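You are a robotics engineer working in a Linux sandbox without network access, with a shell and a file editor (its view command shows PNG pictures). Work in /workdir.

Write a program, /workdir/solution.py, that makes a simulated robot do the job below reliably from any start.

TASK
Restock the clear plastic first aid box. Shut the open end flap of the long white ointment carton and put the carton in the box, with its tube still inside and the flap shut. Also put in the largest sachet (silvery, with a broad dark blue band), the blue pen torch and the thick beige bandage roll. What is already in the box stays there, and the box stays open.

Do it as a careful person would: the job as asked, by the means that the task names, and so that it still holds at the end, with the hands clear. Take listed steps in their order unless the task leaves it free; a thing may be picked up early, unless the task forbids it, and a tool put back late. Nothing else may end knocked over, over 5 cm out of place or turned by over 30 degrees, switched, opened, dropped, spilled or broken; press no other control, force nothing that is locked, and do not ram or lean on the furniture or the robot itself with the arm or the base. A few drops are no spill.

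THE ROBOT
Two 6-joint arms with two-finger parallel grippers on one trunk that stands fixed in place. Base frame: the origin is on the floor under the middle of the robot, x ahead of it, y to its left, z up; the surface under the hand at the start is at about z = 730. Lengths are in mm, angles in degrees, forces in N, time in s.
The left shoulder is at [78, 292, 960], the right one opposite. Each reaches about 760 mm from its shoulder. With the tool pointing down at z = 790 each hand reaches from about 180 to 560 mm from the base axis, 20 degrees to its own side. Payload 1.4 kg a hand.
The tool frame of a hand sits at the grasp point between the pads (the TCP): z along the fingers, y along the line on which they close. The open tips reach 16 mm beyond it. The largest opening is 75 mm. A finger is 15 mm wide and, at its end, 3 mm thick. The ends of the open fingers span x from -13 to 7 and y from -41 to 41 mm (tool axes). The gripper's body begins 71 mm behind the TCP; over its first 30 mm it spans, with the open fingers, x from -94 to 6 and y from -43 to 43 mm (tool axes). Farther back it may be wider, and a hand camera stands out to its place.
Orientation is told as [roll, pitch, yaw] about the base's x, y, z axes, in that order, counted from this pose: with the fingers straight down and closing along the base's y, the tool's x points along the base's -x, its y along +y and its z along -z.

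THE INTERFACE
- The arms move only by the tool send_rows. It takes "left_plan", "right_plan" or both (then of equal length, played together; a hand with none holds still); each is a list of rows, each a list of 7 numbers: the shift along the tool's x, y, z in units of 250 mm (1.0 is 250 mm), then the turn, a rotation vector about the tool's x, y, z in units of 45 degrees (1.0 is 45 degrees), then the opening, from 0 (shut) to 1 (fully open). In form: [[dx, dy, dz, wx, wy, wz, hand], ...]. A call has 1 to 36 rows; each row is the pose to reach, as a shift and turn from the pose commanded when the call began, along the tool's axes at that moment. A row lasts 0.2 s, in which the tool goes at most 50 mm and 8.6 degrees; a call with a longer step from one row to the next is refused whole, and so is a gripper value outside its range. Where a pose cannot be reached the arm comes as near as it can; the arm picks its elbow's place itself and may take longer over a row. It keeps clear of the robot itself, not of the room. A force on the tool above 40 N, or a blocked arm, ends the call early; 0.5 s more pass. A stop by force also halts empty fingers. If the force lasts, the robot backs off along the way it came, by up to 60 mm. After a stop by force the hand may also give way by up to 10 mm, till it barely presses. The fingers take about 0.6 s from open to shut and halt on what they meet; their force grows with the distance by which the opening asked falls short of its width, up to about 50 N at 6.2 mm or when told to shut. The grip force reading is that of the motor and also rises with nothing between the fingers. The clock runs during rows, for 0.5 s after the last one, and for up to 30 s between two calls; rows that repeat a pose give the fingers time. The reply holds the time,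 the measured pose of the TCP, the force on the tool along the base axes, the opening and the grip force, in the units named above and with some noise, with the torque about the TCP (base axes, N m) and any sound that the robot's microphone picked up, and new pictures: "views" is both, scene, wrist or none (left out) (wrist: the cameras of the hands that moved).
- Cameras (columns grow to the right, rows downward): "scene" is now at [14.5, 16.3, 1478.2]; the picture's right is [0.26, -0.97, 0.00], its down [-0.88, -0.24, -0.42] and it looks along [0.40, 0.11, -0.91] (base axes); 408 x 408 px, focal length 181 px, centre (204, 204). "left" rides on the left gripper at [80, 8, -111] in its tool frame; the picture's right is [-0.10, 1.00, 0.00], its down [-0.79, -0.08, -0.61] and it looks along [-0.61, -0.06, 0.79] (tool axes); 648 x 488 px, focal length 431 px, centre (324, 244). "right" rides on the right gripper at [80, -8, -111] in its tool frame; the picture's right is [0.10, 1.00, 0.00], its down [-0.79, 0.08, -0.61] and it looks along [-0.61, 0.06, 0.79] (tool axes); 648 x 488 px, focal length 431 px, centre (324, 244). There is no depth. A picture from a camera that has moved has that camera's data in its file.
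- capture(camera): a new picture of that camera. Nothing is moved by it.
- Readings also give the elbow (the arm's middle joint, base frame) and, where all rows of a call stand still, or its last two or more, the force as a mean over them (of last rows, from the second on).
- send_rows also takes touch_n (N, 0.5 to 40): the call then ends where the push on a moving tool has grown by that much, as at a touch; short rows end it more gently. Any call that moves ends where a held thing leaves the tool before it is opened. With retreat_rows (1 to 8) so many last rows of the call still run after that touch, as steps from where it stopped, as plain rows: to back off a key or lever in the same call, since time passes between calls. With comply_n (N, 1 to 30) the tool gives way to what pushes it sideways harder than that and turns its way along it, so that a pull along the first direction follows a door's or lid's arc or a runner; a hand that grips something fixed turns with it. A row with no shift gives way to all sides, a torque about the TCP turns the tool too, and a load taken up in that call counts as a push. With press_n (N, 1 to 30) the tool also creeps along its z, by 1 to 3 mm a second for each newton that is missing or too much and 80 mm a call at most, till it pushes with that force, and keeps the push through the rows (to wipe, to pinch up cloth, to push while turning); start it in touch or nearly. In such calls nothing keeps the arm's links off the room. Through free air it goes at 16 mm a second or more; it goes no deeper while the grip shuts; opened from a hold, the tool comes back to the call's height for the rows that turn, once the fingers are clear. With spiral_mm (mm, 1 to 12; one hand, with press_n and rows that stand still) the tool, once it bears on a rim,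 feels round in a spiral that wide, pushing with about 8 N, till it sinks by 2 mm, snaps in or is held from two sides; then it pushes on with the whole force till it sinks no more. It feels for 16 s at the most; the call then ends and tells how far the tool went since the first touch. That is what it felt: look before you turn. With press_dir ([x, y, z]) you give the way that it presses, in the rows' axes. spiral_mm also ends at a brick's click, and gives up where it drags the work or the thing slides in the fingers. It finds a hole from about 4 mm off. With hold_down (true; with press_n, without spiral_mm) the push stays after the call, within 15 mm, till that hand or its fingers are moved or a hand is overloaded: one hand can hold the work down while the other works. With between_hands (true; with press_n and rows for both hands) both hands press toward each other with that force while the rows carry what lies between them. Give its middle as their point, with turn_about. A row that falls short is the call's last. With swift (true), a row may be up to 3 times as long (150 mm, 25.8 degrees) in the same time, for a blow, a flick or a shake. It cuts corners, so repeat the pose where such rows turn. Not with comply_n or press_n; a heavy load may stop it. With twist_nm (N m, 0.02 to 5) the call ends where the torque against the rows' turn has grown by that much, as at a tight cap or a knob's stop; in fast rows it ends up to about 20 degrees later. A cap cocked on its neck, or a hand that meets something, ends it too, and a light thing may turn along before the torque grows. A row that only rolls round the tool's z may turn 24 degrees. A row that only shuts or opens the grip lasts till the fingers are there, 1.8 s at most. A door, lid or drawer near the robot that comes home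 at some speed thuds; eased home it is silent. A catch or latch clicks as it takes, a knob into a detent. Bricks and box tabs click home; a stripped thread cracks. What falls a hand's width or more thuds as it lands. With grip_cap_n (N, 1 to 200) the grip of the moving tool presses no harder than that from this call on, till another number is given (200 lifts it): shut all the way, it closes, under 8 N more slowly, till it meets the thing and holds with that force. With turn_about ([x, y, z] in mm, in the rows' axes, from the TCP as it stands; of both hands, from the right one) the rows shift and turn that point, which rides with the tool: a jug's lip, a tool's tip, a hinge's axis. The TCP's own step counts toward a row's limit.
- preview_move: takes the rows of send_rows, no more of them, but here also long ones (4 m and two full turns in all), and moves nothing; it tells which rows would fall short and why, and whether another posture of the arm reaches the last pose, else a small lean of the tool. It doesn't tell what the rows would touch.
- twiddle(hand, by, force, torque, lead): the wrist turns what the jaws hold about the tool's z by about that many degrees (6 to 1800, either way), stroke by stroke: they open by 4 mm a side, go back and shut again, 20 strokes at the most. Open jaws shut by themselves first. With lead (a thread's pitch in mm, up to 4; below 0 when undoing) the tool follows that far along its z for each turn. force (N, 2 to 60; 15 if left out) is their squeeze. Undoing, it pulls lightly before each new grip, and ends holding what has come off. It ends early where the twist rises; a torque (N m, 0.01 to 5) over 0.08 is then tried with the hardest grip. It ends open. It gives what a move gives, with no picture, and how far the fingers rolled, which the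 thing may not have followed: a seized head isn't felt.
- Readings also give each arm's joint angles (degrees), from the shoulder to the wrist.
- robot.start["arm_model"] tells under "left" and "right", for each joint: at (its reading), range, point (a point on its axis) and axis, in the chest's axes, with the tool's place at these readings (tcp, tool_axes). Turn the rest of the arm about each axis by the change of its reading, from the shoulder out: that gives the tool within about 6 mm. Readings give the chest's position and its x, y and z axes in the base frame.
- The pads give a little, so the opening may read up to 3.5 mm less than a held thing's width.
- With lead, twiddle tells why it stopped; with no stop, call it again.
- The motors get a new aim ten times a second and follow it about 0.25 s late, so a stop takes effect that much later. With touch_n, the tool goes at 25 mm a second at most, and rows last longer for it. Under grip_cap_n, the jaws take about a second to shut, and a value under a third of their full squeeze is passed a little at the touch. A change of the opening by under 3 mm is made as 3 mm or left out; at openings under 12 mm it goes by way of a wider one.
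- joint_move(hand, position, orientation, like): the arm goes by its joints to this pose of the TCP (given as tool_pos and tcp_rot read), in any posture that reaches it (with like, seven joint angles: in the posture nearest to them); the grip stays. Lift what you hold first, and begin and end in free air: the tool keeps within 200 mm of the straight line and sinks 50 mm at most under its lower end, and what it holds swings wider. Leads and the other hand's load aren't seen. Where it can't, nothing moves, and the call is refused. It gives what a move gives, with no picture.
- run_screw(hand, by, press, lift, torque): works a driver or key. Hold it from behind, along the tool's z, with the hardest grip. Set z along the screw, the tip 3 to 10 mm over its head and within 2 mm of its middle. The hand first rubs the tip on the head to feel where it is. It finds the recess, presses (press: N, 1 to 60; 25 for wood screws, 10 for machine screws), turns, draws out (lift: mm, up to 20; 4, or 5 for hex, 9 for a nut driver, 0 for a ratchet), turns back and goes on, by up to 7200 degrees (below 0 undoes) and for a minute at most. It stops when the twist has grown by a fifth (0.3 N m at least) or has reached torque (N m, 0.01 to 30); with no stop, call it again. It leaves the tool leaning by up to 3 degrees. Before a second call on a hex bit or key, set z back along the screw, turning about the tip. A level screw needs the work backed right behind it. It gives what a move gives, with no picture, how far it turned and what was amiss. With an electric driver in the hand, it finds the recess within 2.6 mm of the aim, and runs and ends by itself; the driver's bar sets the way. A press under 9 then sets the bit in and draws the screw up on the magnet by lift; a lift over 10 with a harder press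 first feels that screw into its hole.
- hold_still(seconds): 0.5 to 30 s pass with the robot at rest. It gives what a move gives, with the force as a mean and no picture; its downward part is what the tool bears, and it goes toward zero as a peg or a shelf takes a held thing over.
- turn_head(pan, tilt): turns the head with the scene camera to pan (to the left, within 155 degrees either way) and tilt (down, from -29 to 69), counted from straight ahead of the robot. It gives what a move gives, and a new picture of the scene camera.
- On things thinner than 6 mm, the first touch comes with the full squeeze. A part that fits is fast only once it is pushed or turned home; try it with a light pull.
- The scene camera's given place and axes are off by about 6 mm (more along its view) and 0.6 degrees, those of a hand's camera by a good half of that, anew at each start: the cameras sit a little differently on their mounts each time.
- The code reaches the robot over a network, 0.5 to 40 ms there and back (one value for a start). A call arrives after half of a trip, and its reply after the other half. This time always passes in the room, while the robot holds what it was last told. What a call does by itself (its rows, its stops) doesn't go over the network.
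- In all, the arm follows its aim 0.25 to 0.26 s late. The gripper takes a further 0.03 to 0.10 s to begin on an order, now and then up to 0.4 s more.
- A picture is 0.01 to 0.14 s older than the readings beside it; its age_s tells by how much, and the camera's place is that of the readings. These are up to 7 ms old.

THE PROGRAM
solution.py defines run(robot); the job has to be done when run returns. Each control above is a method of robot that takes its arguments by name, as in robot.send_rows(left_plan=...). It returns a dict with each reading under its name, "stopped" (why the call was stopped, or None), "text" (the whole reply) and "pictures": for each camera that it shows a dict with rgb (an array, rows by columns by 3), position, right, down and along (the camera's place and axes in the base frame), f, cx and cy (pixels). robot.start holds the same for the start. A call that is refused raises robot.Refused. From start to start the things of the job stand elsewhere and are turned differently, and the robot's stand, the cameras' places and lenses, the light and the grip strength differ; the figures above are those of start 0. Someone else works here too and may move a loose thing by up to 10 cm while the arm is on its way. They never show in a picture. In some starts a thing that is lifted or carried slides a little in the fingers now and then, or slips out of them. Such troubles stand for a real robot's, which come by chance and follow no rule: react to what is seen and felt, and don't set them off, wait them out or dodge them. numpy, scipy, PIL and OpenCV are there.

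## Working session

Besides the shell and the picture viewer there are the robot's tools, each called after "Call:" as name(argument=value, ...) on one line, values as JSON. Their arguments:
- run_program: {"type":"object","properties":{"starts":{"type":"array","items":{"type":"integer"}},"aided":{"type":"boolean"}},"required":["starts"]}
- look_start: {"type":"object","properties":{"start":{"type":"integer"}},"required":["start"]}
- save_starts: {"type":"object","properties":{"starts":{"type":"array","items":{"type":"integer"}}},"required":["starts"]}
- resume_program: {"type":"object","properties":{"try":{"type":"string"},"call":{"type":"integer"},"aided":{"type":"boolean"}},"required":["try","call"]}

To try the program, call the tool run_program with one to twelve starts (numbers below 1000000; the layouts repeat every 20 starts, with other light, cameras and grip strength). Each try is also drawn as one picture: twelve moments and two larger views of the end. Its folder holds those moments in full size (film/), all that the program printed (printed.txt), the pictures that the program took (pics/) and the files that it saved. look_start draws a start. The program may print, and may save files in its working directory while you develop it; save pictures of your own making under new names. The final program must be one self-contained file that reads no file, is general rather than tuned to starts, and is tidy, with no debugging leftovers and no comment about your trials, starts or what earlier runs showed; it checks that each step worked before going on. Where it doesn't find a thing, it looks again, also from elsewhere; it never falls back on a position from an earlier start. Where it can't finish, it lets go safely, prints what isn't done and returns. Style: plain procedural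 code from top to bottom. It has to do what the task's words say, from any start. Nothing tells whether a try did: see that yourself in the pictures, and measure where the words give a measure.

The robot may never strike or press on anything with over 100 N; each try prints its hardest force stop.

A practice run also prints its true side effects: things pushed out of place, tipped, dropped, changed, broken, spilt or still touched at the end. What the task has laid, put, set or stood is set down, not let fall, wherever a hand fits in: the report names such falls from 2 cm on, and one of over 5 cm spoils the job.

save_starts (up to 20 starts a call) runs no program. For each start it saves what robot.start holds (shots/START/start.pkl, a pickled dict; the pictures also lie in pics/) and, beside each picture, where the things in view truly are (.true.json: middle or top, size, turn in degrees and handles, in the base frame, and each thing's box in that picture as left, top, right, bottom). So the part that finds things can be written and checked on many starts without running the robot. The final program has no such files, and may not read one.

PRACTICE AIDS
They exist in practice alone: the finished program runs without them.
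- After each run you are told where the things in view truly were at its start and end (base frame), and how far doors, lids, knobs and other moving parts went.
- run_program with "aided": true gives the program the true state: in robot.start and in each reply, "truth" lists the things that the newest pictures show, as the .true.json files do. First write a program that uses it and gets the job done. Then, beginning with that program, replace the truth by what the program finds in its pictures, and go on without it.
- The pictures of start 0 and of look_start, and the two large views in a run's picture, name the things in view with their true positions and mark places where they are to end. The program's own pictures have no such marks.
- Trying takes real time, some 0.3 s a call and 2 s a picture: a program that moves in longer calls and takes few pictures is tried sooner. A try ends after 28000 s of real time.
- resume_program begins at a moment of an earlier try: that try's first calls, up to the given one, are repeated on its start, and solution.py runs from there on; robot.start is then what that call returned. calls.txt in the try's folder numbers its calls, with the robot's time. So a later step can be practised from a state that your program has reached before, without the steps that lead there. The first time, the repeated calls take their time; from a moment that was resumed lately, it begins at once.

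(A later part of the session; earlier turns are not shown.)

```bash
cd /workdir && ls && ls src dev runs | head -120 && wc -l src/*.py && cat src/10_head.py src/20_arm.py src/30_move.py
```

```text
__pycache__
dev
pics
runs
shots
solution.py
src
start0
dev:
a.png
b.png
build.sh
camerr.py
gt.py
h.py
kin.py
lay.py
lib.py
lib0.py
lib1.py
m.py
mk.sh
mont.py
mont2.py
plate.pkl
scene0.png
scene1.png
t1.py
t10.py
t11.py
t12.py
t13.py
t14.py
t15.py
t16.py
t17.py
t18.py
t19.py
t2.py
t20.py
t21.py
t22.py
t23.py
t24.py
t25.py
t26.py
t27.py
t3.py
t30.py
t31.py
t32.py
t33.py
t34.py
t4.py
t5.py
t6.py
t7.py
t8.py
t9.py
tmpl_oin.npy
tmpl_pen.npy
tmpl_reh.npy
trace.py
w.png
x1.py
x2.py
x3.py
x4.py
x5.py
x6.py
x7.py

runs:
002_start1
003_start6
004_start0
004_start4
004_start8
005_start0
005_start4
005_start8
006_start22
006_start23
006_start26
006_start39
007_start0
007_start1
008_start0
008_start2
009_start0
010_start0
011_start0
012_start0
013_start0
014_start0
015_start0
016_start0
017_start0
018_start101
018_start102
018_start103
018_start106
019_start103
019_start106
019_start107
019_start112
019_start115
019_start119

src:
10_head.py
20_arm.py
30_move.py
40_calib.py
50_find.py
60_survey.py
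70_plan.py
80_flap.py
90_job.py
   91 src/10_head.py
  155 src/20_arm.py
  175 src/30_move.py
  157 src/40_calib.py
  115 src/50_find.py
  118 src/60_survey.py
  175 src/70_plan.py
   61 src/80_flap.py
  201 src/90_job.py
 1248 total
"""Restock the first aid box: shut the ointment carton, then put it, the sachet, the torch and the bandage in the box.

Lengths are in mm and angles in degrees. A pose is a pair (position, axes as matrix columns) in the base frame.
"""
import functools
import itertools

import cv2
import numpy as np

HANDS = ("left", "right")
TABLE = 730.0
UP = np.array([0.0, 0.0, 1.0])
JOINTS = [0, 1, 3, 4, 5, 6]
FINGERS_DOWN = np.diag([-1.0, 1.0, -1.0])
OPEN = 75.0
TIP = np.array([6.3, 0.0, 14.8])
TIP_SPAN = 78.7
WRIST = np.array([-44.5, 0.0, -166.0])
WRIST_LINK = 73.8
TRUNK_PLATE = ((-65, -420, 790), (163, 420, 861))
FRICTION_LAG = np.array([0.15, 0.45, 0.36, 0.18, 0.26, 0.26])


class Trouble(Exception):
    """A step did not work out."""


# ---------------------------------------------------------------- geometry

def turn(vector):
    return cv2.Rodrigues(np.radians(np.asarray(vector, float)))[0]


def turn_of(axes):
    return np.degrees(cv2.Rodrigues(np.asarray(axes, float))[0].ravel())


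def about_z(angle):
    return turn([0, 0, angle])


def unit(vector):
    return vector / np.linalg.norm(vector, axis=-1, keepdims=True)


def length(vector):
    return float(np.linalg.norm(vector))


def wrap(angle, period=360.0):
    return (angle + period / 2) % period - period / 2


def apply(pose, points):
    return np.asarray(points, float) @ pose[1].T + pose[0]


def local(pose, points):
    return (np.asarray(points, float) - pose[0]) @ pose[1]


def compose(outer, inner):
    return apply(outer, inner[0]), outer[1] @ inner[1]


def invert(pose):
    return -pose[0] @ pose[1], pose[1].T


def shifted(pose, shift):
    return pose[0] + shift, pose[1]


def between(a, b, part):
    return a[0] + (b[0] - a[0]) * part, turn(turn_of(b[1] @ a[1].T) * part) @ a[1]


def square_up(axes):
    u, _, v = np.linalg.svd(np.asarray(axes, float))
    return u @ v


def heading(axes):
    return float(np.degrees(np.arctan2(axes[1, 0], axes[0, 0])))


def flat_pose(x, y, z, yaw):
    return np.array([x, y, z], float), about_z(yaw)


# ---------------------------------------------------------------- arm model

def read_pose(reply, hand):
    roll, pitch, yaw = reply[hand + "_tcp_rot"]
    axes = about_z(yaw) @ turn([0, pitch, 0]) @ turn([roll, 0, 0]) @ FINGERS_DOWN
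    return np.array(reply[hand + "_tool_pos"], float), axes


def given_pose(picture):
    return np.array(picture["position"], float), square_up(np.c_[picture["right"], picture["down"], picture["along"]])


def make_arm(start, hand):
    """The chain of one arm, its camera mount, its calibration and what it was last told."""
    model, chest = start["arm_model"][hand], np.array(start["chest position"], float)
    arm = {"name": hand, "at": np.array(model["at"])[JOINTS], "range": np.array(model["range"])[JOINTS],
           "points": np.array(model["point"])[JOINTS] + chest, "axes": unit(np.array(model["axis"], float)[JOINTS]),
           "tool": (np.array(model["tcp"]) + chest, square_up(np.array(model["tool_axes"]).T)),
           "mount": compose(invert(read_pose(start, hand)), given_pose(start["pictures"][hand])),
           "errors": np.zeros(len(ERROR_SPREAD)), "told": np.array(start[hand + "_joint angles"])[JOINTS],
           "lead": np.zeros(6), "opening": OPEN}
    arm["bare"] = bare_angles(arm, arm["tool"])
    arm["sense"] = np.sign(bare_angles(arm, chain(arm, arm["at"] + 1)[0]) - arm["bare"])
    return arm


def chain(arm, joints):
    """The tool's pose and the joints' points and axes at these angles."""
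    shift, axes, points, hinges = np.zeros(3), np.eye(3), np.empty((6, 3)), np.empty((6, 3))
    for i, (point, axis, angle) in enumerate(zip(arm["points"], arm["axes"], np.radians(joints - arm["at"]))):
        points[i], hinges[i] = axes @ point + shift, axes @ axis
        axes = axes @ cv2.Rodrigues(axis * angle)[0]
        shift = points[i] - axes @ point
    return compose((shift, axes), arm["tool"]), points, hinges


def bare_angles(arm, pose):
    """Swing, lift, bend, pitch, sway and roll of an ideal arm at one pose or many; not a number where out of reach."""
    points, (place, axes) = arm["points"], pose
    upper, fore = length(points[2] - points[1]), length(points[3] - points[2])
    wrist = place + axes @ WRIST - points[0]
    swing = np.arctan2(wrist[..., 1], wrist[..., 0])
    outward = np.cos(swing)[..., None] * axes[..., 0, :] + np.sin(swing)[..., None] * axes[..., 1, :]
    sideways = np.cos(swing) * axes[..., 1, 2] - np.sin(swing) * axes[..., 0, 2]
    pitch = np.arctan2(outward[..., 2], axes[..., 2, 2]) % (2 * np.pi)
    out = np.hypot(wrist[..., 0], wrist[..., 1]) - length((points[1] - points[0])[:2]) - WRIST_LINK * np.sin(pitch)
    up = wrist[..., 2] - (points[1] - points[0])[2] - WRIST_LINK * np.cos(pitch)
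    cosine = (out ** 2 + up ** 2 - upper ** 2 - fore ** 2) / (2 * upper * fore)
    bend = np.arccos(np.where(np.abs(cosine) < 1, cosine, np.nan))
    lift = np.arctan2(out, up) - np.arctan2(fore * np.sin(bend), upper + fore * np.cos(bend))
    hinge = np.sin(pitch)[..., None] * axes[..., 2, :] - np.cos(pitch)[..., None] * outward
    roll = np.arctan2(hinge[..., 1], -hinge[..., 0])
    return np.degrees(np.stack([swing, lift, bend, pitch - lift - bend, np.arcsin(sideways), roll], axis=-1))


def rough_angles(arm, pose):
    """About what the motors read when the tool truly is at one pose or many."""
    foot = invert(footing(arm, arm["errors"]))
    return arm["at"] + arm["sense"] * (bare_angles(arm, compose(foot, pose)) - arm["bare"]) - arm["errors"][:6]


# How far off the arm may be: its joints' zeros, their sag per 100 mm of lever, the camera's turn on its mount,
# the tilt of the arm's foot and its shift.
ERROR_SPREAD = np.array([1.0, 2.0, 2.5, 2.5, 1.5, 2.5, 0.01, 0.2, 0.4, 0.6, 0.8, 0.5, 0.3, 0.3, 0.3, 1.0, 1.0, 6.0, 6.0, 6.0])


def joint_errors(arm, joints, errors):
    tool, points, hinges = chain(arm, joints)
    lever = np.cross(apply(tool, [-30, 0, -110]) - points, -UP) / 100
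    return errors[:6] + errors[6:12] * (hinges * lever).sum(axis=1)


def footing(arm, errors):
    tilt = turn([errors[15], errors[16], 0])
    return arm["points"][0] - tilt @ arm["points"][0] + errors[17:20], tilt


def true_pose(arm, joints, errors=None):
    """Where the tool truly is when the motors read these angles."""
    errors = arm["errors"] if errors is None else errors
    return compose(footing(arm, errors), chain(arm, joints + joint_errors(arm, joints, errors))[0])


def camera_pose(arm, joints, errors=None):
    errors = arm["errors"] if errors is None else errors
    twist = turn(errors[12:15])
    return compose(true_pose(arm, joints, errors), compose((TIP - twist @ TIP, twist), arm["mount"]))


def slack(arm, joints):
    """How many degrees the joints keep from their ends; not a number where they are out of reach."""
    return np.minimum(joints - arm["range"][:, 0], arm["range"][:, 1] - joints).min(axis=-1)


def motor_angles(arm, pose, margin=1.0):
    """What the motors read when the tool truly is at a pose; None where that is out of reach."""
    joints = wanted = rough_angles(arm, pose)
    for _ in range(2):
        if not slack(arm, joints) > -5:
            return None
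        joints = joints + wanted - rough_angles(arm, true_pose(arm, joints))
    return joints if slack(arm, joints) > margin else None


@functools.lru_cache(maxsize=None)
def hand_balls(opening):
    """Balls (x, y, z, radius in tool axes) that fill the fingers, the gripper's body, its camera and the wrist."""
    balls = []
    for z, side in itertools.product((16, 11, 5, -2, -9, -16, -24, -32, -40, -48, -56, -70), (-1, 1)):
        thick = np.interp(-z, [-16, 2, 38, 63], [3, 5.5, 20, 26])
        back = np.interp(-z, [-16, 20, 40, 55], [-6, -33, -59, -94])
        for x in np.linspace(7, back, 2 + int(-back) // 20):
            balls += [(x, side * opening / 2, z, 0), (x, side * (opening / 2 + thick), z, 0)]
    balls += [(x, y, -86, 16) for x in np.linspace(-80, -8, 5) for y in (-30, -10, 10, 30)]
    balls += [(-44, 0, z, 38) for z in (-115, -140, -166, -195)]
    balls += [(10, 0, -115, 14), (30, 0, -122, 14), (55, 0, -126, 14), (86, -5, -124, 21), (86, 5, -124, 21)]
    return np.array(balls, float)


def placed(pose, balls):
    return np.c_[apply(pose, balls[:, :3]), balls[:, 3]]


def arm_balls(arm, joints, opening):
    """Balls in the base frame that fill a whole arm."""
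    balls = placed(true_pose(arm, joints), hand_balls(round(opening)))
    points = chain(arm, joints)[1]
    links = np.vstack([np.linspace(points[i], points[i + 1], 7) for i in (1, 2)] + [points[4]])
    return np.vstack([balls, np.c_[links, np.full(len(links), 45.0)]])


def block(frame, low, high):
    """An obstacle between two corners in a frame."""
    return compose(frame, (np.add(low, high) / 2, np.eye(3))), np.subtract(high, low) / 2


def gap_to(balls, blocks):
    least = np.inf
    for pose, half in blocks:
        beyond = np.abs(local(pose, balls[:, :3])) - half
        least = min(least, (np.linalg.norm(np.maximum(beyond, 0), axis=1) + np.minimum(beyond.max(axis=1), 0) - balls[:, 3]).min())
    return float(least)


def gap_to_trunk(arm, joints, balls):
    """How far balls that ride on the tool keep off the plate on which the arms stand: as read, and less strictly as calibrated."""
    plate, bent = [block(flat_pose(0, 0, 0, 0), *TRUNK_PLATE)], joints + joint_errors(arm, joints, arm["errors"])
    return min(gap_to(placed(chain(arm, joints)[0], balls), plate), gap_to(placed(chain(arm, bent)[0], balls), plate) + 6)


def gap_between(balls, others):
    apart = np.linalg.norm(balls[:, None, :3] - others[None, :, :3], axis=2)
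    return float((apart - balls[:, 3:] - others[:, 3]).min())


# ---------------------------------------------------------------- moving

def other(hand):
    return HANDS[1 - HANDS.index(hand)]


def nearest_first(bot, point):
    return sorted(HANDS, key=lambda hand: length(bot["arms"][hand]["points"][0] - point))


def joints_of(bot, hand):
    return np.array(bot["reply"][hand + "_joint angles"])[JOINTS]


def pose_of(bot, hand):
    return true_pose(bot["arms"][hand], joints_of(bot, hand))


def balls_of(bot, hand):
    return arm_balls(bot["arms"][hand], joints_of(bot, hand), bot["reply"][hand + "_width"])


def play(bot, hand, path, last=None):
    """Lead the motors through a list of joint angles, a row each and ahead of their friction. Tells what stopped them.

    The path starts from where the arm is, or else carries on from the last angles of the path before it.
    """
    arm, aims = bot["arms"][hand], []
    last = joints_of(bot, hand) if last is None else last
    offset = arm["told"] - arm["lead"] - last
    for joints in path:
        arm["lead"] = np.clip(arm["lead"] + 3 * (joints - last), -FRICTION_LAG, FRICTION_LAG)
        aims.append(np.clip(joints + offset + arm["lead"], arm["range"][:, 0] + 0.2, arm["range"][:, 1] - 0.2))
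        last = joints
    while aims:
        batch, aims = aims[:36], aims[36:]
        steps = [compose(invert(chain(arm, arm["told"])[0]), chain(arm, aim)[0]) for aim in batch]
        rows = [np.r_[step[0] / 250, turn_of(step[1]) / 45, arm["opening"] / OPEN].tolist() for step in steps]
        reply = bot["reply"] = bot["robot"].send_rows(**{hand + "_plan": rows})
        arm["told"] = batch[-1]
        if reply["stopped"] or "out of reach" in reply["text"]:
            arm["told"] = joints_of(bot, hand) + arm["lead"]
        if reply["stopped"]:
            return reply["stopped"]
    return None


def hold(bot, hand, opening, rows=1, **options):
    """Set the fingers' opening while the arm stands."""
    arm = bot["arms"][hand]
    arm["opening"] = float(opening)
    bot["reply"] = bot["robot"].send_rows(**{hand + "_plan": [[0] * 6 + [opening / OPEN]] * rows}, **options)
    return bot["reply"][hand + "_width"]


def sweep(arm, start, goal, stride=38.0):
    """Joint angles from start to goal, evenly spaced in steps that a row can take."""
    probes = [chain(arm, start + (goal - start) * k / 12)[0] for k in range(13)]
    most = max(max(length(b[0] - a[0]) / stride, length(turn_of(b[1] @ a[1].T)) * 6.2 / stride) for a, b in zip(probes, probes[1:]))
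    count = int(np.ceil(12 * most + 0.01))
    return [start + (goal - start) * k / count for k in range(1, count + 1)]


def line(arm, joints, goals, stride):
    """Joint angles along straight lines from the tool's pose at these angles through some goals; None if they are out of reach."""
    path = []
    for start, goal in zip([true_pose(arm, joints)] + goals, goals):
        count = int(np.ceil(max(length(goal[0] - start[0]), 6.2 * length(turn_of(goal[1] @ start[1].T))) / stride + 0.01))
        path += [motor_angles(arm, between(start, goal, k / count), 0.3) for k in range(1, count + 1)]
    return None if any(joints is None for joints in path) else path


def must(stopped):
    if stopped:
        raise Trouble("a hand was stopped: " + stopped)


def slide(bot, hand, goals, stride=15.0, rows=99, until=None):
    """Move the tool straight through some true poses, so many rows a call, till a test of the pose that it should have holds."""
    arm = bot["arms"][hand]
    path = line(arm, joints_of(bot, hand), goals, stride)
    if path is None:
        raise Trouble("a pose is out of reach")
    for k in range(0, len(path), rows):
        must(play(bot, hand, path[k:k + rows], path[k - 1] if k else None))
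        if until and until(true_pose(arm, path[k:k + rows][-1])):
            return True
    return False


def settle(bot, hand, goal, within=2.2, stride=15.0):
    """Move straight to a pose in free air and work off what the soft joints leave."""
    for _ in range(4):
        slide(bot, hand, [goal], stride)
        now = pose_of(bot, hand)
        if length(now[0] - goal[0]) < within and length(turn_of(now[1] @ goal[1].T)) < 0.6 * within:
            return


def lowest(arm, joints, balls):
    balls = placed(true_pose(arm, joints), balls)
    return float((balls[:, 2] - balls[:, 3]).min())


def route(bot, hand, start, goal, load=None, stride=38.0):
    """A way by the joints that does not sag under its ends and keeps off the robot itself; None if there is none."""
    arm, others, opening = bot["arms"][hand], balls_of(bot, other(hand)), round(bot["arms"][hand]["opening"])
    balls = hand_balls(opening) if load is None else np.vstack([hand_balls(opening), load])

    def gaps(joints):
        return np.array([lowest(arm, joints, balls) - TABLE, gap_to_trunk(arm, joints, balls),
                         gap_between(arm_balls(arm, joints, opening), others)])

    needed = np.min([gaps(start) - 4, gaps(goal) - 4, [125, 15, 25]], axis=0)
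    for back, bend in ((0, 0), (4, 0), (8, 0), (15, 4), (5, -10), (25, 5), (10, -20), (40, 10), (20, -30)):
        middle = (start + goal) / 2 + [0, -back, bend, 0, 0, 0]
        path = sweep(arm, start, middle, stride) + sweep(arm, middle, goal, stride)
        if all((gaps(joints) > needed).all() for joints in path):
            return path
    return None


def travel(bot, hand, goal, load=None, stride=38.0):
    """Go by the joints through free air."""
    path = route(bot, hand, joints_of(bot, hand), goal, load, stride)
    if path is None:
        raise Trouble("there is no free way for the " + hand + " arm")
    must(play(bot, hand, path))


def park_angles(bot, hand):
    side = 1 if hand == "left" else -1
    return motor_angles(bot["arms"][hand], (np.array([215.0, 330.0 * side, TABLE + 260]), FINGERS_DOWN))


def park(bot, hand):
    if np.abs(park_angles(bot, hand) - joints_of(bot, hand)).max() > 6:
        travel(bot, hand, park_angles(bot, hand))


def look(bot, hand):
    """A new picture of a hand's camera, with the camera's true pose."""
    arm = bot["arms"][hand]
    view = dict(bot["robot"].capture(camera=hand)["pictures"][hand], hand=hand, joints=joints_of(bot, hand))
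    view["pose"] = camera_pose(arm, view["joints"])
    view["free"] = free_pixels(arm, view, bot["reply"][hand + "_width"])
    view["white"] = table_white(view)
    return view


def viewpoints(bot, hand, spot, distances=(230, 290, 350), leans=(-10, 10, 30)):
    """Joint angles from which a hand's camera sees a spot, with the hand well above the table's things."""
    arm, others, found = bot["arms"][hand], balls_of(bot, other(hand)), []
    swing = np.degrees(np.arctan2(*(spot - arm["points"][0])[1::-1]))
    for distance, lean, sway, roll in itertools.product(distances, leans, (-18, 0, 18), (-70, -35, 0, 35, 70)):
        axes = about_z(swing) @ turn([0, -lean, 0]) @ turn([sway, 0, 0]) @ about_z(roll) @ FINGERS_DOWN
        pose = (spot - axes @ (arm["mount"][0] + distance * unit(np.array([-0.42, 0, 0.91]))), axes)
        if pose[0][0] < 190 or pose[0][2] < TABLE + 115:
            continue
        joints = motor_angles(arm, pose, margin=5)
        if joints is None or lowest(arm, joints, hand_balls(OPEN)) < TABLE + 110:
            continue
        if gap_to_trunk(arm, joints, hand_balls(OPEN)) > 20 and gap_between(arm_balls(arm, joints, OPEN), others) > 50:
            found.append(joints)
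    return found


def most_varied(choices, count):
    """Of a list of joint angles, so many that differ most, in an order that is short to go through."""
    picked = choices[:1]
    while 0 < len(picked) < min(count, len(choices)):
        picked.append(max(choices, key=lambda q: min(length((q - p) * [2, 1, 1, 1, 2, 0.7]) for p in picked)))
    return sorted(picked, key=lambda q: q[5])
```

```bash
cd /workdir && cat src/40_calib.py src/50_find.py src/60_survey.py
```

```text
# ---------------------------------------------------------------- pictures

def lens(view):
    return np.array([[view["f"], 0, view["cx"] - 0.5], [0, view["f"], view["cy"] - 0.5], [0, 0, 1]])


def project(view, points):
    seen = local(view["pose"], points) @ lens(view).T
    return seen[..., :2] / np.maximum(seen[..., 2:], 1e-6)


def rays(view, pixels):
    """Unit directions through pixels, in the camera's own axes."""
    return unit(np.c_[pixels, np.ones(len(pixels))] @ np.linalg.inv(lens(view)).T)


def on_level(view, pixels, height):
    ways = rays(view, pixels) @ view["pose"][1].T
    return view["pose"][0] + ways * ((height - view["pose"][0][2]) / np.minimum(ways[:, 2:], -1e-3))


def free_pixels(arm, view, opening):
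    """The part of a hand camera's picture that its own gripper leaves free."""
    free = np.full(view["rgb"].shape[:2], 255, np.uint8)
    own = dict(view, pose=arm["mount"])
    tip = [(7, 0, 15), (7, 3, 15), (-6, 0, 16), (7, 0, -5), (7, 7, -5), (-22, 0, -5)]
    root = [(7, 0, -5), (7, 7, -5), (-22, 0, -5), (8, 20, -38), (8, 27, -63), (8, 0, -63), (-62, 0, -58), (-62, 26, -63)]
    for side, part in itertools.product((-1, 1), (tip, root)):
        points = (np.array(part) + [0, opening / 2, 0]) * [1, side, 1]
        cv2.fillConvexPoly(free, cv2.convexHull(project(own, points).astype(np.int32)), 0)
    free[int(0.76 * len(free)):] = 0
    return cv2.erode(free, np.ones((9, 9), np.uint8))


def level_map(view, frame, half, scale):
    """The homography from a plan of the frame's x-y plane, at scale px per mm, to the picture."""
    plan = np.array([[1 / scale, 0, -half[0]], [0, -1 / scale, half[1]], [0, 0, 0]])
    ways = frame[1] @ plan + np.outer(frame[0] - view["pose"][0], [0, 0, 1])
    return lens(view) @ view["pose"][1].T @ ways


def plan_of(view, image, frame, half, scale):
    """An image of the view redrawn from straight above, and which of its pixels were in sight."""
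    matrix = level_map(view, frame, half, scale)
    size = (int(2 * half[0] * scale) + 1, int(2 * half[1] * scale) + 1)
    plan = cv2.warpPerspective(image, matrix, size, flags=cv2.INTER_LINEAR | cv2.WARP_INVERSE_MAP)
    seen = cv2.warpPerspective(view["free"], matrix, size, flags=cv2.INTER_NEAREST | cv2.WARP_INVERSE_MAP)
    ahead = matrix[2, 0] * np.arange(size[0]) + matrix[2, 1] * np.arange(size[1])[:, None] + matrix[2, 2] > 0
    return plan, (seen > 0) & ahead


# ---------------------------------------------------------------- calibration

def fit_mount(arm, views):
    """Shift the camera on its mount until the open fingertips lie where the pictures show them."""
    greys = [view["rgb"].mean(axis=2, dtype=np.float32) for view in views]
    grey = np.percentile([g / g.mean() for g in greys], 70, axis=0).astype(np.float32)
    grey = cv2.GaussianBlur(grey, (0, 0), 0.8)
    own, tips = dict(views[0], pose=arm["mount"]), []
    for side in (-1, 1):
        x, y = np.round(project(own, TIP + [0, side * TIP_SPAN / 2, 0]) - 50).astype(int)
        window = cv2.resize(grey[y:y + 110, x:x + 100], None, fx=4, fy=4, interpolation=cv2.INTER_CUBIC)
        dark = window < np.percentile(window, [3, 80]).mean()
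        labels = cv2.connectedComponents(dark.astype(np.uint8))[1]
        rows, columns = np.nonzero(labels == np.bincount(labels[-1], dark[-1]).argmax())
        top = np.sort(rows)[40]
        tips.append([x + (columns[rows < top + 20].mean() + 0.5) / 4 - 0.5, y + (top + 0.5) / 4 - 0.5])
    ways = rays(own, np.array(tips)) @ arm["mount"][1].T
    ways /= ways[:, 2:]
    place = TIP - ways.mean(axis=0) * TIP_SPAN / (ways[1, 1] - ways[0, 1])
    if length(place - arm["mount"][0]) < 20:
        arm["mount"] = (place, arm["mount"][1])


def corner_features(view):
    """SIFT features of the table top, taken in a plan view so that they match between far-apart views."""
    grey = cv2.cvtColor(view["rgb"], cv2.COLOR_RGB2GRAY)
    grey = cv2.convertScaleAbs(grey, alpha=220 / max(np.percentile(grey, 97), 1))
    frame, half = (on_level(view, [[view["cx"], 0.6 * view["cy"]]], TABLE + 15)[0], np.eye(3)), (280, 280)
    plan, seen = plan_of(view, grey, frame, half, 1.5)
    seen = cv2.erode(seen.astype(np.uint8), np.ones((9, 9), np.uint8))
    keys, words = cv2.SIFT_create(600, contrastThreshold=0.03).detectAndCompute(plan, seen)
    if len(keys) < 10:
        return None
    spots = np.array([key.pt for key in keys])
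    pixels = cv2.perspectiveTransform(spots[None], level_map(view, frame, half, 1.5))[0]
    return on_level(view, pixels, TABLE + 15)[:, :2], words, rays(view, pixels)


def matched_rays(views):
    """For each pair of views that overlap: their numbers and the rays to the features that they share."""
    features, pairs = [corner_features(view) for view in views], []
    for (i, a), (j, b) in itertools.combinations([(i, f) for i, f in enumerate(features) if f], 2):
        if length(views[i]["pose"][0] - views[j]["pose"][0]) < 30:
            continue
        found = cv2.BFMatcher().knnMatch(a[1], b[1], k=2)
        found = np.array([(m.queryIdx, m.trainIdx) for m, n in found if m.distance < 0.75 * n.distance], int).reshape(-1, 2)
        found = found[np.linalg.norm(a[0][found[:, 0]] - b[0][found[:, 1]], axis=1) < 100]
        if len(found) < 10:
            continue
        agree = cv2.estimateAffine2D(a[0][found[:, 0]], b[0][found[:, 1]], ransacReprojThreshold=17)[1]
        found = found[agree.ravel() > 0]
        if len(found) >= 10:
            pairs.append((i, j, a[2][found[:, 0]], b[2][found[:, 1]]))
    return pairs


def calibrate(arms, views):
    """Find both arms' errors by making the rays to shared features meet; each view may stray a little on its own.

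    Gives the points where the features lie.
    """
    pairs = matched_rays(views)
    count, size = len(views), len(ERROR_SPREAD)
    spread = np.r_[ERROR_SPREAD, ERROR_SPREAD, np.tile([0.6, 0.6, 0.6, 0.15, 0.15, 0.15], count)]
    guess = np.zeros(len(spread))
    for tolerance in (40, 20, 10, 5, 3, 2, 1.5, 1, 1, 0.7, 0.7, 0.7):
        poses, slopes = [], np.zeros((6 * count, len(guess)))
        for i, view in enumerate(views):
            arm, first, own = arms[view["hand"]], size * HANDS.index(view["hand"]), 2 * size + 6 * i
            errors = guess[first:first + size]
            place, axes = camera_pose(arm, view["joints"], errors)
            poses.append((place + guess[own:own + 3], turn(guess[own + 3:own + 6]) @ axes))
            slopes[6 * i:6 * i + 6, own:own + 6] = np.eye(6)
            for k, nudge in enumerate(np.eye(size) * 0.05):
                moved = camera_pose(arm, view["joints"], errors + nudge)
                slopes[6 * i:6 * i + 6, first + k] = np.r_[moved[0] - place, turn_of(moved[1] @ axes.T)] / 0.05
        normal, pull = np.zeros((6 * count, 6 * count)), np.zeros(6 * count)
        for i, j, a, b in pairs:
            a, b, base = a @ poses[i][1].T, b @ poses[j][1].T, poses[j][0] - poses[i][0]
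            way = unit(base)
            gain = views[i]["f"] / np.sqrt((np.cross(way, a) ** 2 + np.cross(way, b) ** 2).sum(axis=1))
            miss = np.cross(a, b) @ way
            across = (np.cross(a, b) - np.outer(miss, way)) / length(base)
            rows = gain[:, None] * np.c_[-across, np.radians(np.cross(a, np.cross(b, way))),
                                         across, np.radians(np.cross(b, np.cross(way, a)))]
            weight = 1 / (1 + (gain * miss / tolerance) ** 2) / max(tolerance, 1) ** 2
            index = np.r_[6 * i:6 * i + 6, 6 * j:6 * j + 6]
            normal[np.ix_(index, index)] += rows.T @ (rows * weight[:, None])
            pull[index] += rows.T @ (weight * gain * miss)
        guess -= np.linalg.solve(slopes.T @ normal @ slopes + np.diag(spread ** -2.0), slopes.T @ pull + guess / spread ** 2)
    for k, hand in enumerate(HANDS):
        arms[hand]["errors"] = guess[k * size:(k + 1) * size]
    for view, pose in zip(views, poses):
        view["pose"] = pose
    return np.vstack([np.empty((0, 3))] + [crossings(poses[i], poses[j], a, b) for i, j, a, b in pairs])


def crossings(first, second, a, b):
    """The points where the rays of two cameras meet well."""
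    a, b, base = a @ first[1].T, b @ second[1].T, second[0] - first[0]
    cosine = (a * b).sum(axis=1)
    on_a = first[0] + a * ((a @ base - cosine * (b @ base)) / (1.00001 - cosine ** 2))[:, None]
    on_b = second[0] + b * ((cosine * (a @ base) - b @ base) / (1.00001 - cosine ** 2))[:, None]
    return ((on_a + on_b) / 2)[(np.linalg.norm(on_a - on_b, axis=1) < 0.8) & (cosine < 0.965)]


# ---------------------------------------------------------------- finding things

# How a thing looks from above, at a level over its foot. Each patch is (x from, x to, y from, y to) in the thing's own axes
# with its (darkness, blueness, greenness) against the table, or None for a part that is not judged.
CARTON_TOP = [((-68, 64, -14, 17), (0, 0, 0)), ((-59, 59, -3.6, 7.9), (0.72, 0.12, 0)), ((-40, 29, -1.6, 5.9), (0.42, 0.07, 0)),
              ((39, 54, -1, 5), (0.42, 0.07, 0)), ((-43, 5, 10, 13.5), (0.2, 0, 0)), ((26, 56, 10, 14), (0.25, 0, 0))]
LOOKS = {
    "open carton": {"level": 25, "weights": (1, 1, 2), "least": 0.45,
                    "patches": [((59, 84, -14, 14), (0, 0, 0)), ((66.5, 76.4, -14, 14), (0.55, 0.1, 0))] + CARTON_TOP},
    "carton": {"level": 25, "weights": (1, 1, 2), "least": 0.45, "patches": CARTON_TOP},
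    "sachet": {"level": 2, "weights": (1, 1, 2), "least": 0.45,
               "patches": [((-56, 56, -39, 33), (0.06, 0, 0)), ((-42, 50, -12, 28), (0.17, 0.02, 0)),
                           ((-44.6, 39.5, -31.6, -17.4), (0.62, 0.45, 0.02)), ((-41, 36, -28, -21), (0.42, 0.27, 0.02))]},
    "torch": {"level": 9, "weights": (0.3, 1, 2), "least": 0.45,
              "patches": [((-72, 72, -20, 20), (0.1, 0, 0)), ((-60, 56, -9.5, 9.5), (0.5, 0.7, 0.03)), ((19, 29, -4, 4), None)]},
    "bandage": {"level": 21, "weights": (0, 1, 1.5), "least": 0.45,
                "patches": [((-52, 52, -35, 35), (0, 0, 0)), ((-39, 39, -22, 22), (0, -0.31, 0.07))]},
    "box": {"level": 9, "weights": (1, 0, 0), "least": 0.4, "black": True,
            "patches": [((-100, 100, -139, 139), (0, 0, 0)), ((-85, 85, -112, 112), (0.9, 0, 0)), ((-73, 73, -124, 124), (0.9, 0, 0)),
                        ((-73, 73, -112, 112), None)]},
}


def table_white(view):
    pixels = view["rgb"][view["free"] > 0][::7].astype(np.float32)
    grey = pixels.mean(axis=1)
    low, high = np.percentile(grey, [55, 90])
    return np.maximum(np.median(pixels[(grey >= low) & (grey <= high)], axis=0), 1)


def marks(views, kind, frame, half, scale):
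    """A plan of how dark, blue and green each point is against the table, pooled over the views, and what they saw of it."""
    total, weight = 0.0, 0.0
    for view in views:
        offset = view["pose"][0] - frame[0]
        image = cv2.GaussianBlur(view["rgb"], (0, 0), view["f"] / offset[2])
        plan, seen = plan_of(view, image, frame, half, scale)
        plan = plan / view["white"]
        grey = plan.mean(axis=2) * seen
        if LOOKS[kind].get("black"):
            dark = np.clip((0.45 - grey) / 0.25, 0, 1)
        else:
            ground = cv2.morphologyEx(grey, cv2.MORPH_CLOSE, np.ones((int(36 * scale) | 1,) * 2))
            dark = 1 - (grey + 0.02) / (ground + 0.02)
        red, green, blue = np.log(plan + 0.08).transpose(2, 0, 1)
        x, y = np.meshgrid(np.arange(grey.shape[1]) / scale - half[0], half[1] - np.arange(grey.shape[0]) / scale)
        eye = local(frame, view["pose"][0])
        steep = seen * (eye[2] ** 2 / ((x - eye[0]) ** 2 + (y - eye[1]) ** 2 + eye[2] ** 2)) ** 3
        total = total + np.dstack([dark, blue - red, green - (red + blue) / 2]) * steep[..., None]
        weight = weight + steep
    return total / (weight[..., None] + 1e-4) * LOOKS[kind]["weights"], weight > 1e-3


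def stencil(kind, scale):
    """A thing's look as a square image: its three marks, and how much each point is judged."""
    patches = LOOKS[kind]["patches"]
    reach = int(np.ceil(scale * max(np.hypot(np.abs(box[:2]).max(), np.abs(box[2:]).max()) for box, _ in patches)))
    steps = np.arange(-reach, reach + 1)
    image = np.zeros((len(steps), len(steps), 4), np.float32)
    for (x0, x1, y0, y1), values in patches:
        across = np.clip(np.minimum(steps - x0 * scale, x1 * scale - steps) + 0.5, 0, 1)
        down = np.clip(np.minimum(-steps - y0 * scale, y1 * scale + steps) + 0.5, 0, 1)
        paint = np.zeros(4) if values is None else np.r_[np.multiply(values, LOOKS[kind]["weights"]), 1]
        image += np.outer(down, across)[..., None] * (paint - image)
    return image


def match(views, kind, frame, half, scale, angles, allowed=None):
    """The best place and turn of a thing within half of a frame's origin: its pose, and how well the part in sight fits."""
    image = stencil(kind, scale)
    reach = len(image) // 2
    plan, seen = marks(views, kind, frame, (half[0] + reach / scale, half[1] + reach / scale), scale)
    stack = np.dstack([2 * plan, -(plan ** 2).sum(axis=2)]).astype(np.float32)
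    x, y = np.meshgrid(np.arange(stack.shape[1] - 2 * reach) / scale - half[0], half[1] - np.arange(stack.shape[0] - 2 * reach) / scale)
    places = apply(frame, np.dstack([x, y, 0 * x]))
    barred = 0 if allowed is None else 9.0 * ~allowed(places)
    best = (None, -np.inf)
    for angle in angles:
        kernel = cv2.warpAffine(image, cv2.getRotationMatrix2D((reach, reach), float(angle), 1), image.shape[:2])
        energy = (kernel[..., :3] ** 2).sum(axis=2)
        in_sight = cv2.matchTemplate(seen.astype(np.float32), energy, cv2.TM_CCORR)
        fits = cv2.matchTemplate(stack, kernel, cv2.TM_CCORR) / np.maximum(in_sight, 0.7 * energy.sum()) - barred
        row, column = np.unravel_index(fits.argmax(), fits.shape)
        if fits[row, column] > best[1]:
            best = ((places[row, column], frame[1] @ about_z(angle)), float(fits[row, column]))
    return best


def refine(views, kind, place):
    """A thing's pose on its foot, very near a place, and how well it fits there."""
    level = LOOKS[kind]["level"] * UP
    pose, fit = match(views, kind, shifted(place, level), (14, 8), 1.5, np.arange(-5, 5.1, 0.5))
    return shifted(pose, -level), fit


def find(views, kind, middle=(420, 60), half=(320, 540), allowed=None):
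    """Seek a thing on the table, within half of a middle. Gives its pose on its foot; None where nothing fits."""
    level = LOOKS[kind]["level"]
    rough = match(views, kind, flat_pose(middle[0], middle[1], TABLE + level, 0), half, 0.4, range(0, 360, 5), allowed)[0]
    pose, fit = max((refine(views, kind, compose(rough, flat_pose(0, 0, -level, flip))) for flip in (0, 180)), key=lambda one: one[1])
    return pose if fit > LOOKS[kind]["least"] else None


def flap_stands_out(views, carton):
    """Whether the dark band of the flap shows beyond the carton's end, seen from above."""
    darkness = marks(views, "carton", compose(carton, flat_pose(73, 0, 25, 0)), (9, 11), 1.0)[0][..., 0]
    return darkness.mean(axis=0).max() > 0.38


def bottle_first(views, box):
    """The box's pose, turned so that the brown bottle in it lies at its -y end."""
    blueness = marks(views, "bandage", shifted(box, 34 * UP), (60, 100), 0.5)[0][..., 1]
    return box if np.percentile(blueness[-32:], 5) < np.percentile(blueness[:32], 5) else compose(box, flat_pose(0, 0, 0, 180))


# ---------------------------------------------------------------- looking round

# Rows of an overview: the hand's x, its height over the table and its outward lean.
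OVERVIEWS = ([(225, 260, 0), (320, 290, 10), (420, 290, 15)], [(260, 330, -8), (370, 330, 25), (440, 220, 30)])


def overview(bot, hand, rows):
    """Pictures of a hand's side of the table from high up."""
    views, columns = [], (340, 110) if hand == "left" else (-230, -40)
    park(bot, other(hand))
    for y, order in zip(columns, (1, -1)):
        for x, height, lean in rows[::order]:
            poses = [(np.array([x - short, y, TABLE + height]), turn([0, -lean, 0]) @ FINGERS_DOWN) for short in (0, 40, 80)]
            reached = [joints for joints in (motor_angles(bot["arms"][hand], pose) for pose in poses) if joints is not None]
            views += look_from(bot, hand, reached[:1])
    return views


def look_from(bot, hand, stations):
    """A picture from each of these joint angles to which there is a free way."""
    views, bot["arms"][hand]["opening"] = [], OPEN
    for joints in stations:
        if route(bot, hand, joints_of(bot, hand), joints) is not None:
            travel(bot, hand, joints)
            views.append(look(bot, hand))
    return views


def look_down(bot, point):
    """A picture of a point, in a list, from as steeply above as a hand can take it clear of the box's walls."""
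    walls = box_blocks(bot["places"]["box"])

    def cost(joints):
        sight = np.linspace(point + 20 * UP, camera_pose(bot["arms"][hand], joints)[0], 20)
        slant = np.degrees(np.arccos(unit(sight[-1] - sight[0])[2]))
        return slant + max(30 - gap_to(np.c_[sight, np.zeros(20)], walls), 0) + np.abs(joints - joints_of(bot, hand)).sum() / 40

    for hand in nearest_first(bot, point):
        park(bot, other(hand))
        views = look_from(bot, hand, sorted(viewpoints(bot, hand, point, (260, 320), (-25, -12, 0, 15, 30)), key=cost)[:1])
        if views:
            return views
    return []


def guise(bot, kind):
    return "open carton" if kind == "carton" and not bot["flap shut"] else kind


def spot(bot, views, kind, near=None):
    """Find a thing in the views, apart from the box and the other things, and note its place. Tells whether it was found."""
    taken = [block(place, (-90, -129, -50), (90, 129, 99)) if name == "box" else block_of(bot, name, 10)
             for name, place in bot["places"].items() if name != kind and name not in bot["stowed"]]

    def allowed(points):
        return np.all([(np.abs(local(pose, points)) > half)[..., :2].any(axis=-1) for pose, half in taken], axis=0)

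    window = () if near is None else (near[0], (135, 135))
    place = find(views, guise(bot, kind), *window, allowed=allowed if taken and kind != "box" else None)
    if place is not None:
        bot["places"][kind] = bottle_first(views, place) if kind == "box" else place
    return place is not None


def seek(bot, kind):
    """Find a thing anew: from several sides round its last place, then all over the table."""
    last = bot["places"].pop(kind, None)
    for hand in [] if last is None else nearest_first(bot, last[0]):
        park(bot, other(hand))
        views = look_from(bot, hand, most_varied(viewpoints(bot, hand, last[0], (350, 410)), 3))
        if views and spot(bot, views, kind, last):
            return
    for rows in OVERVIEWS:
        if spot(bot, [view for hand in HANDS for view in overview(bot, hand, rows)], kind):
            return
    raise Trouble("the " + kind + " is not in sight")


def level_arms(bot, views, points):
    """Raise or lower the whole model so that the print on the carton lies at the carton's height. Tells whether it could."""
    on_top = local(bot["places"]["carton"], points)
    on_top = on_top[(np.abs(on_top - [0, 0, 25]) < [55, 14, 20]).all(axis=1)]
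    if len(on_top) < 30:
        return False
    rise = 25 - np.median(on_top[:, 2])
    for arm in bot["arms"].values():
        arm["errors"][-1] += rise
    for view in views:
        view["pose"] = shifted(view["pose"], rise * UP)
    return True


def survey(bot):
    """Look the table over, calibrate both arms on what they see, and note where the things lie."""
    views = []
    for hand in HANDS:
        seen = overview(bot, hand, OVERVIEWS[0])
        fit_mount(bot["arms"][hand], seen)
        views += seen
    calibrate(bot["arms"], views)
    for kind in ("box", "carton"):
        if not spot(bot, views, kind):
            seek(bot, kind)
    for _ in range(3):
        near = []
        for hand in HANDS[::-1]:
            park(bot, other(hand))
            near += look_from(bot, hand, most_varied(viewpoints(bot, hand, apply(bot["places"]["carton"], [30, 0, 25])), 6))
        views += near
        points = calibrate(bot["arms"], views)
        if spot(bot, near, "carton", bot["places"]["carton"]) and level_arms(bot, views, points):
            for kind in ("box", "bandage", "torch", "carton", "sachet"):
                spot(bot, views, kind)
            return
        seek(bot, "carton")
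    raise Trouble("the arms could not be calibrated")
```

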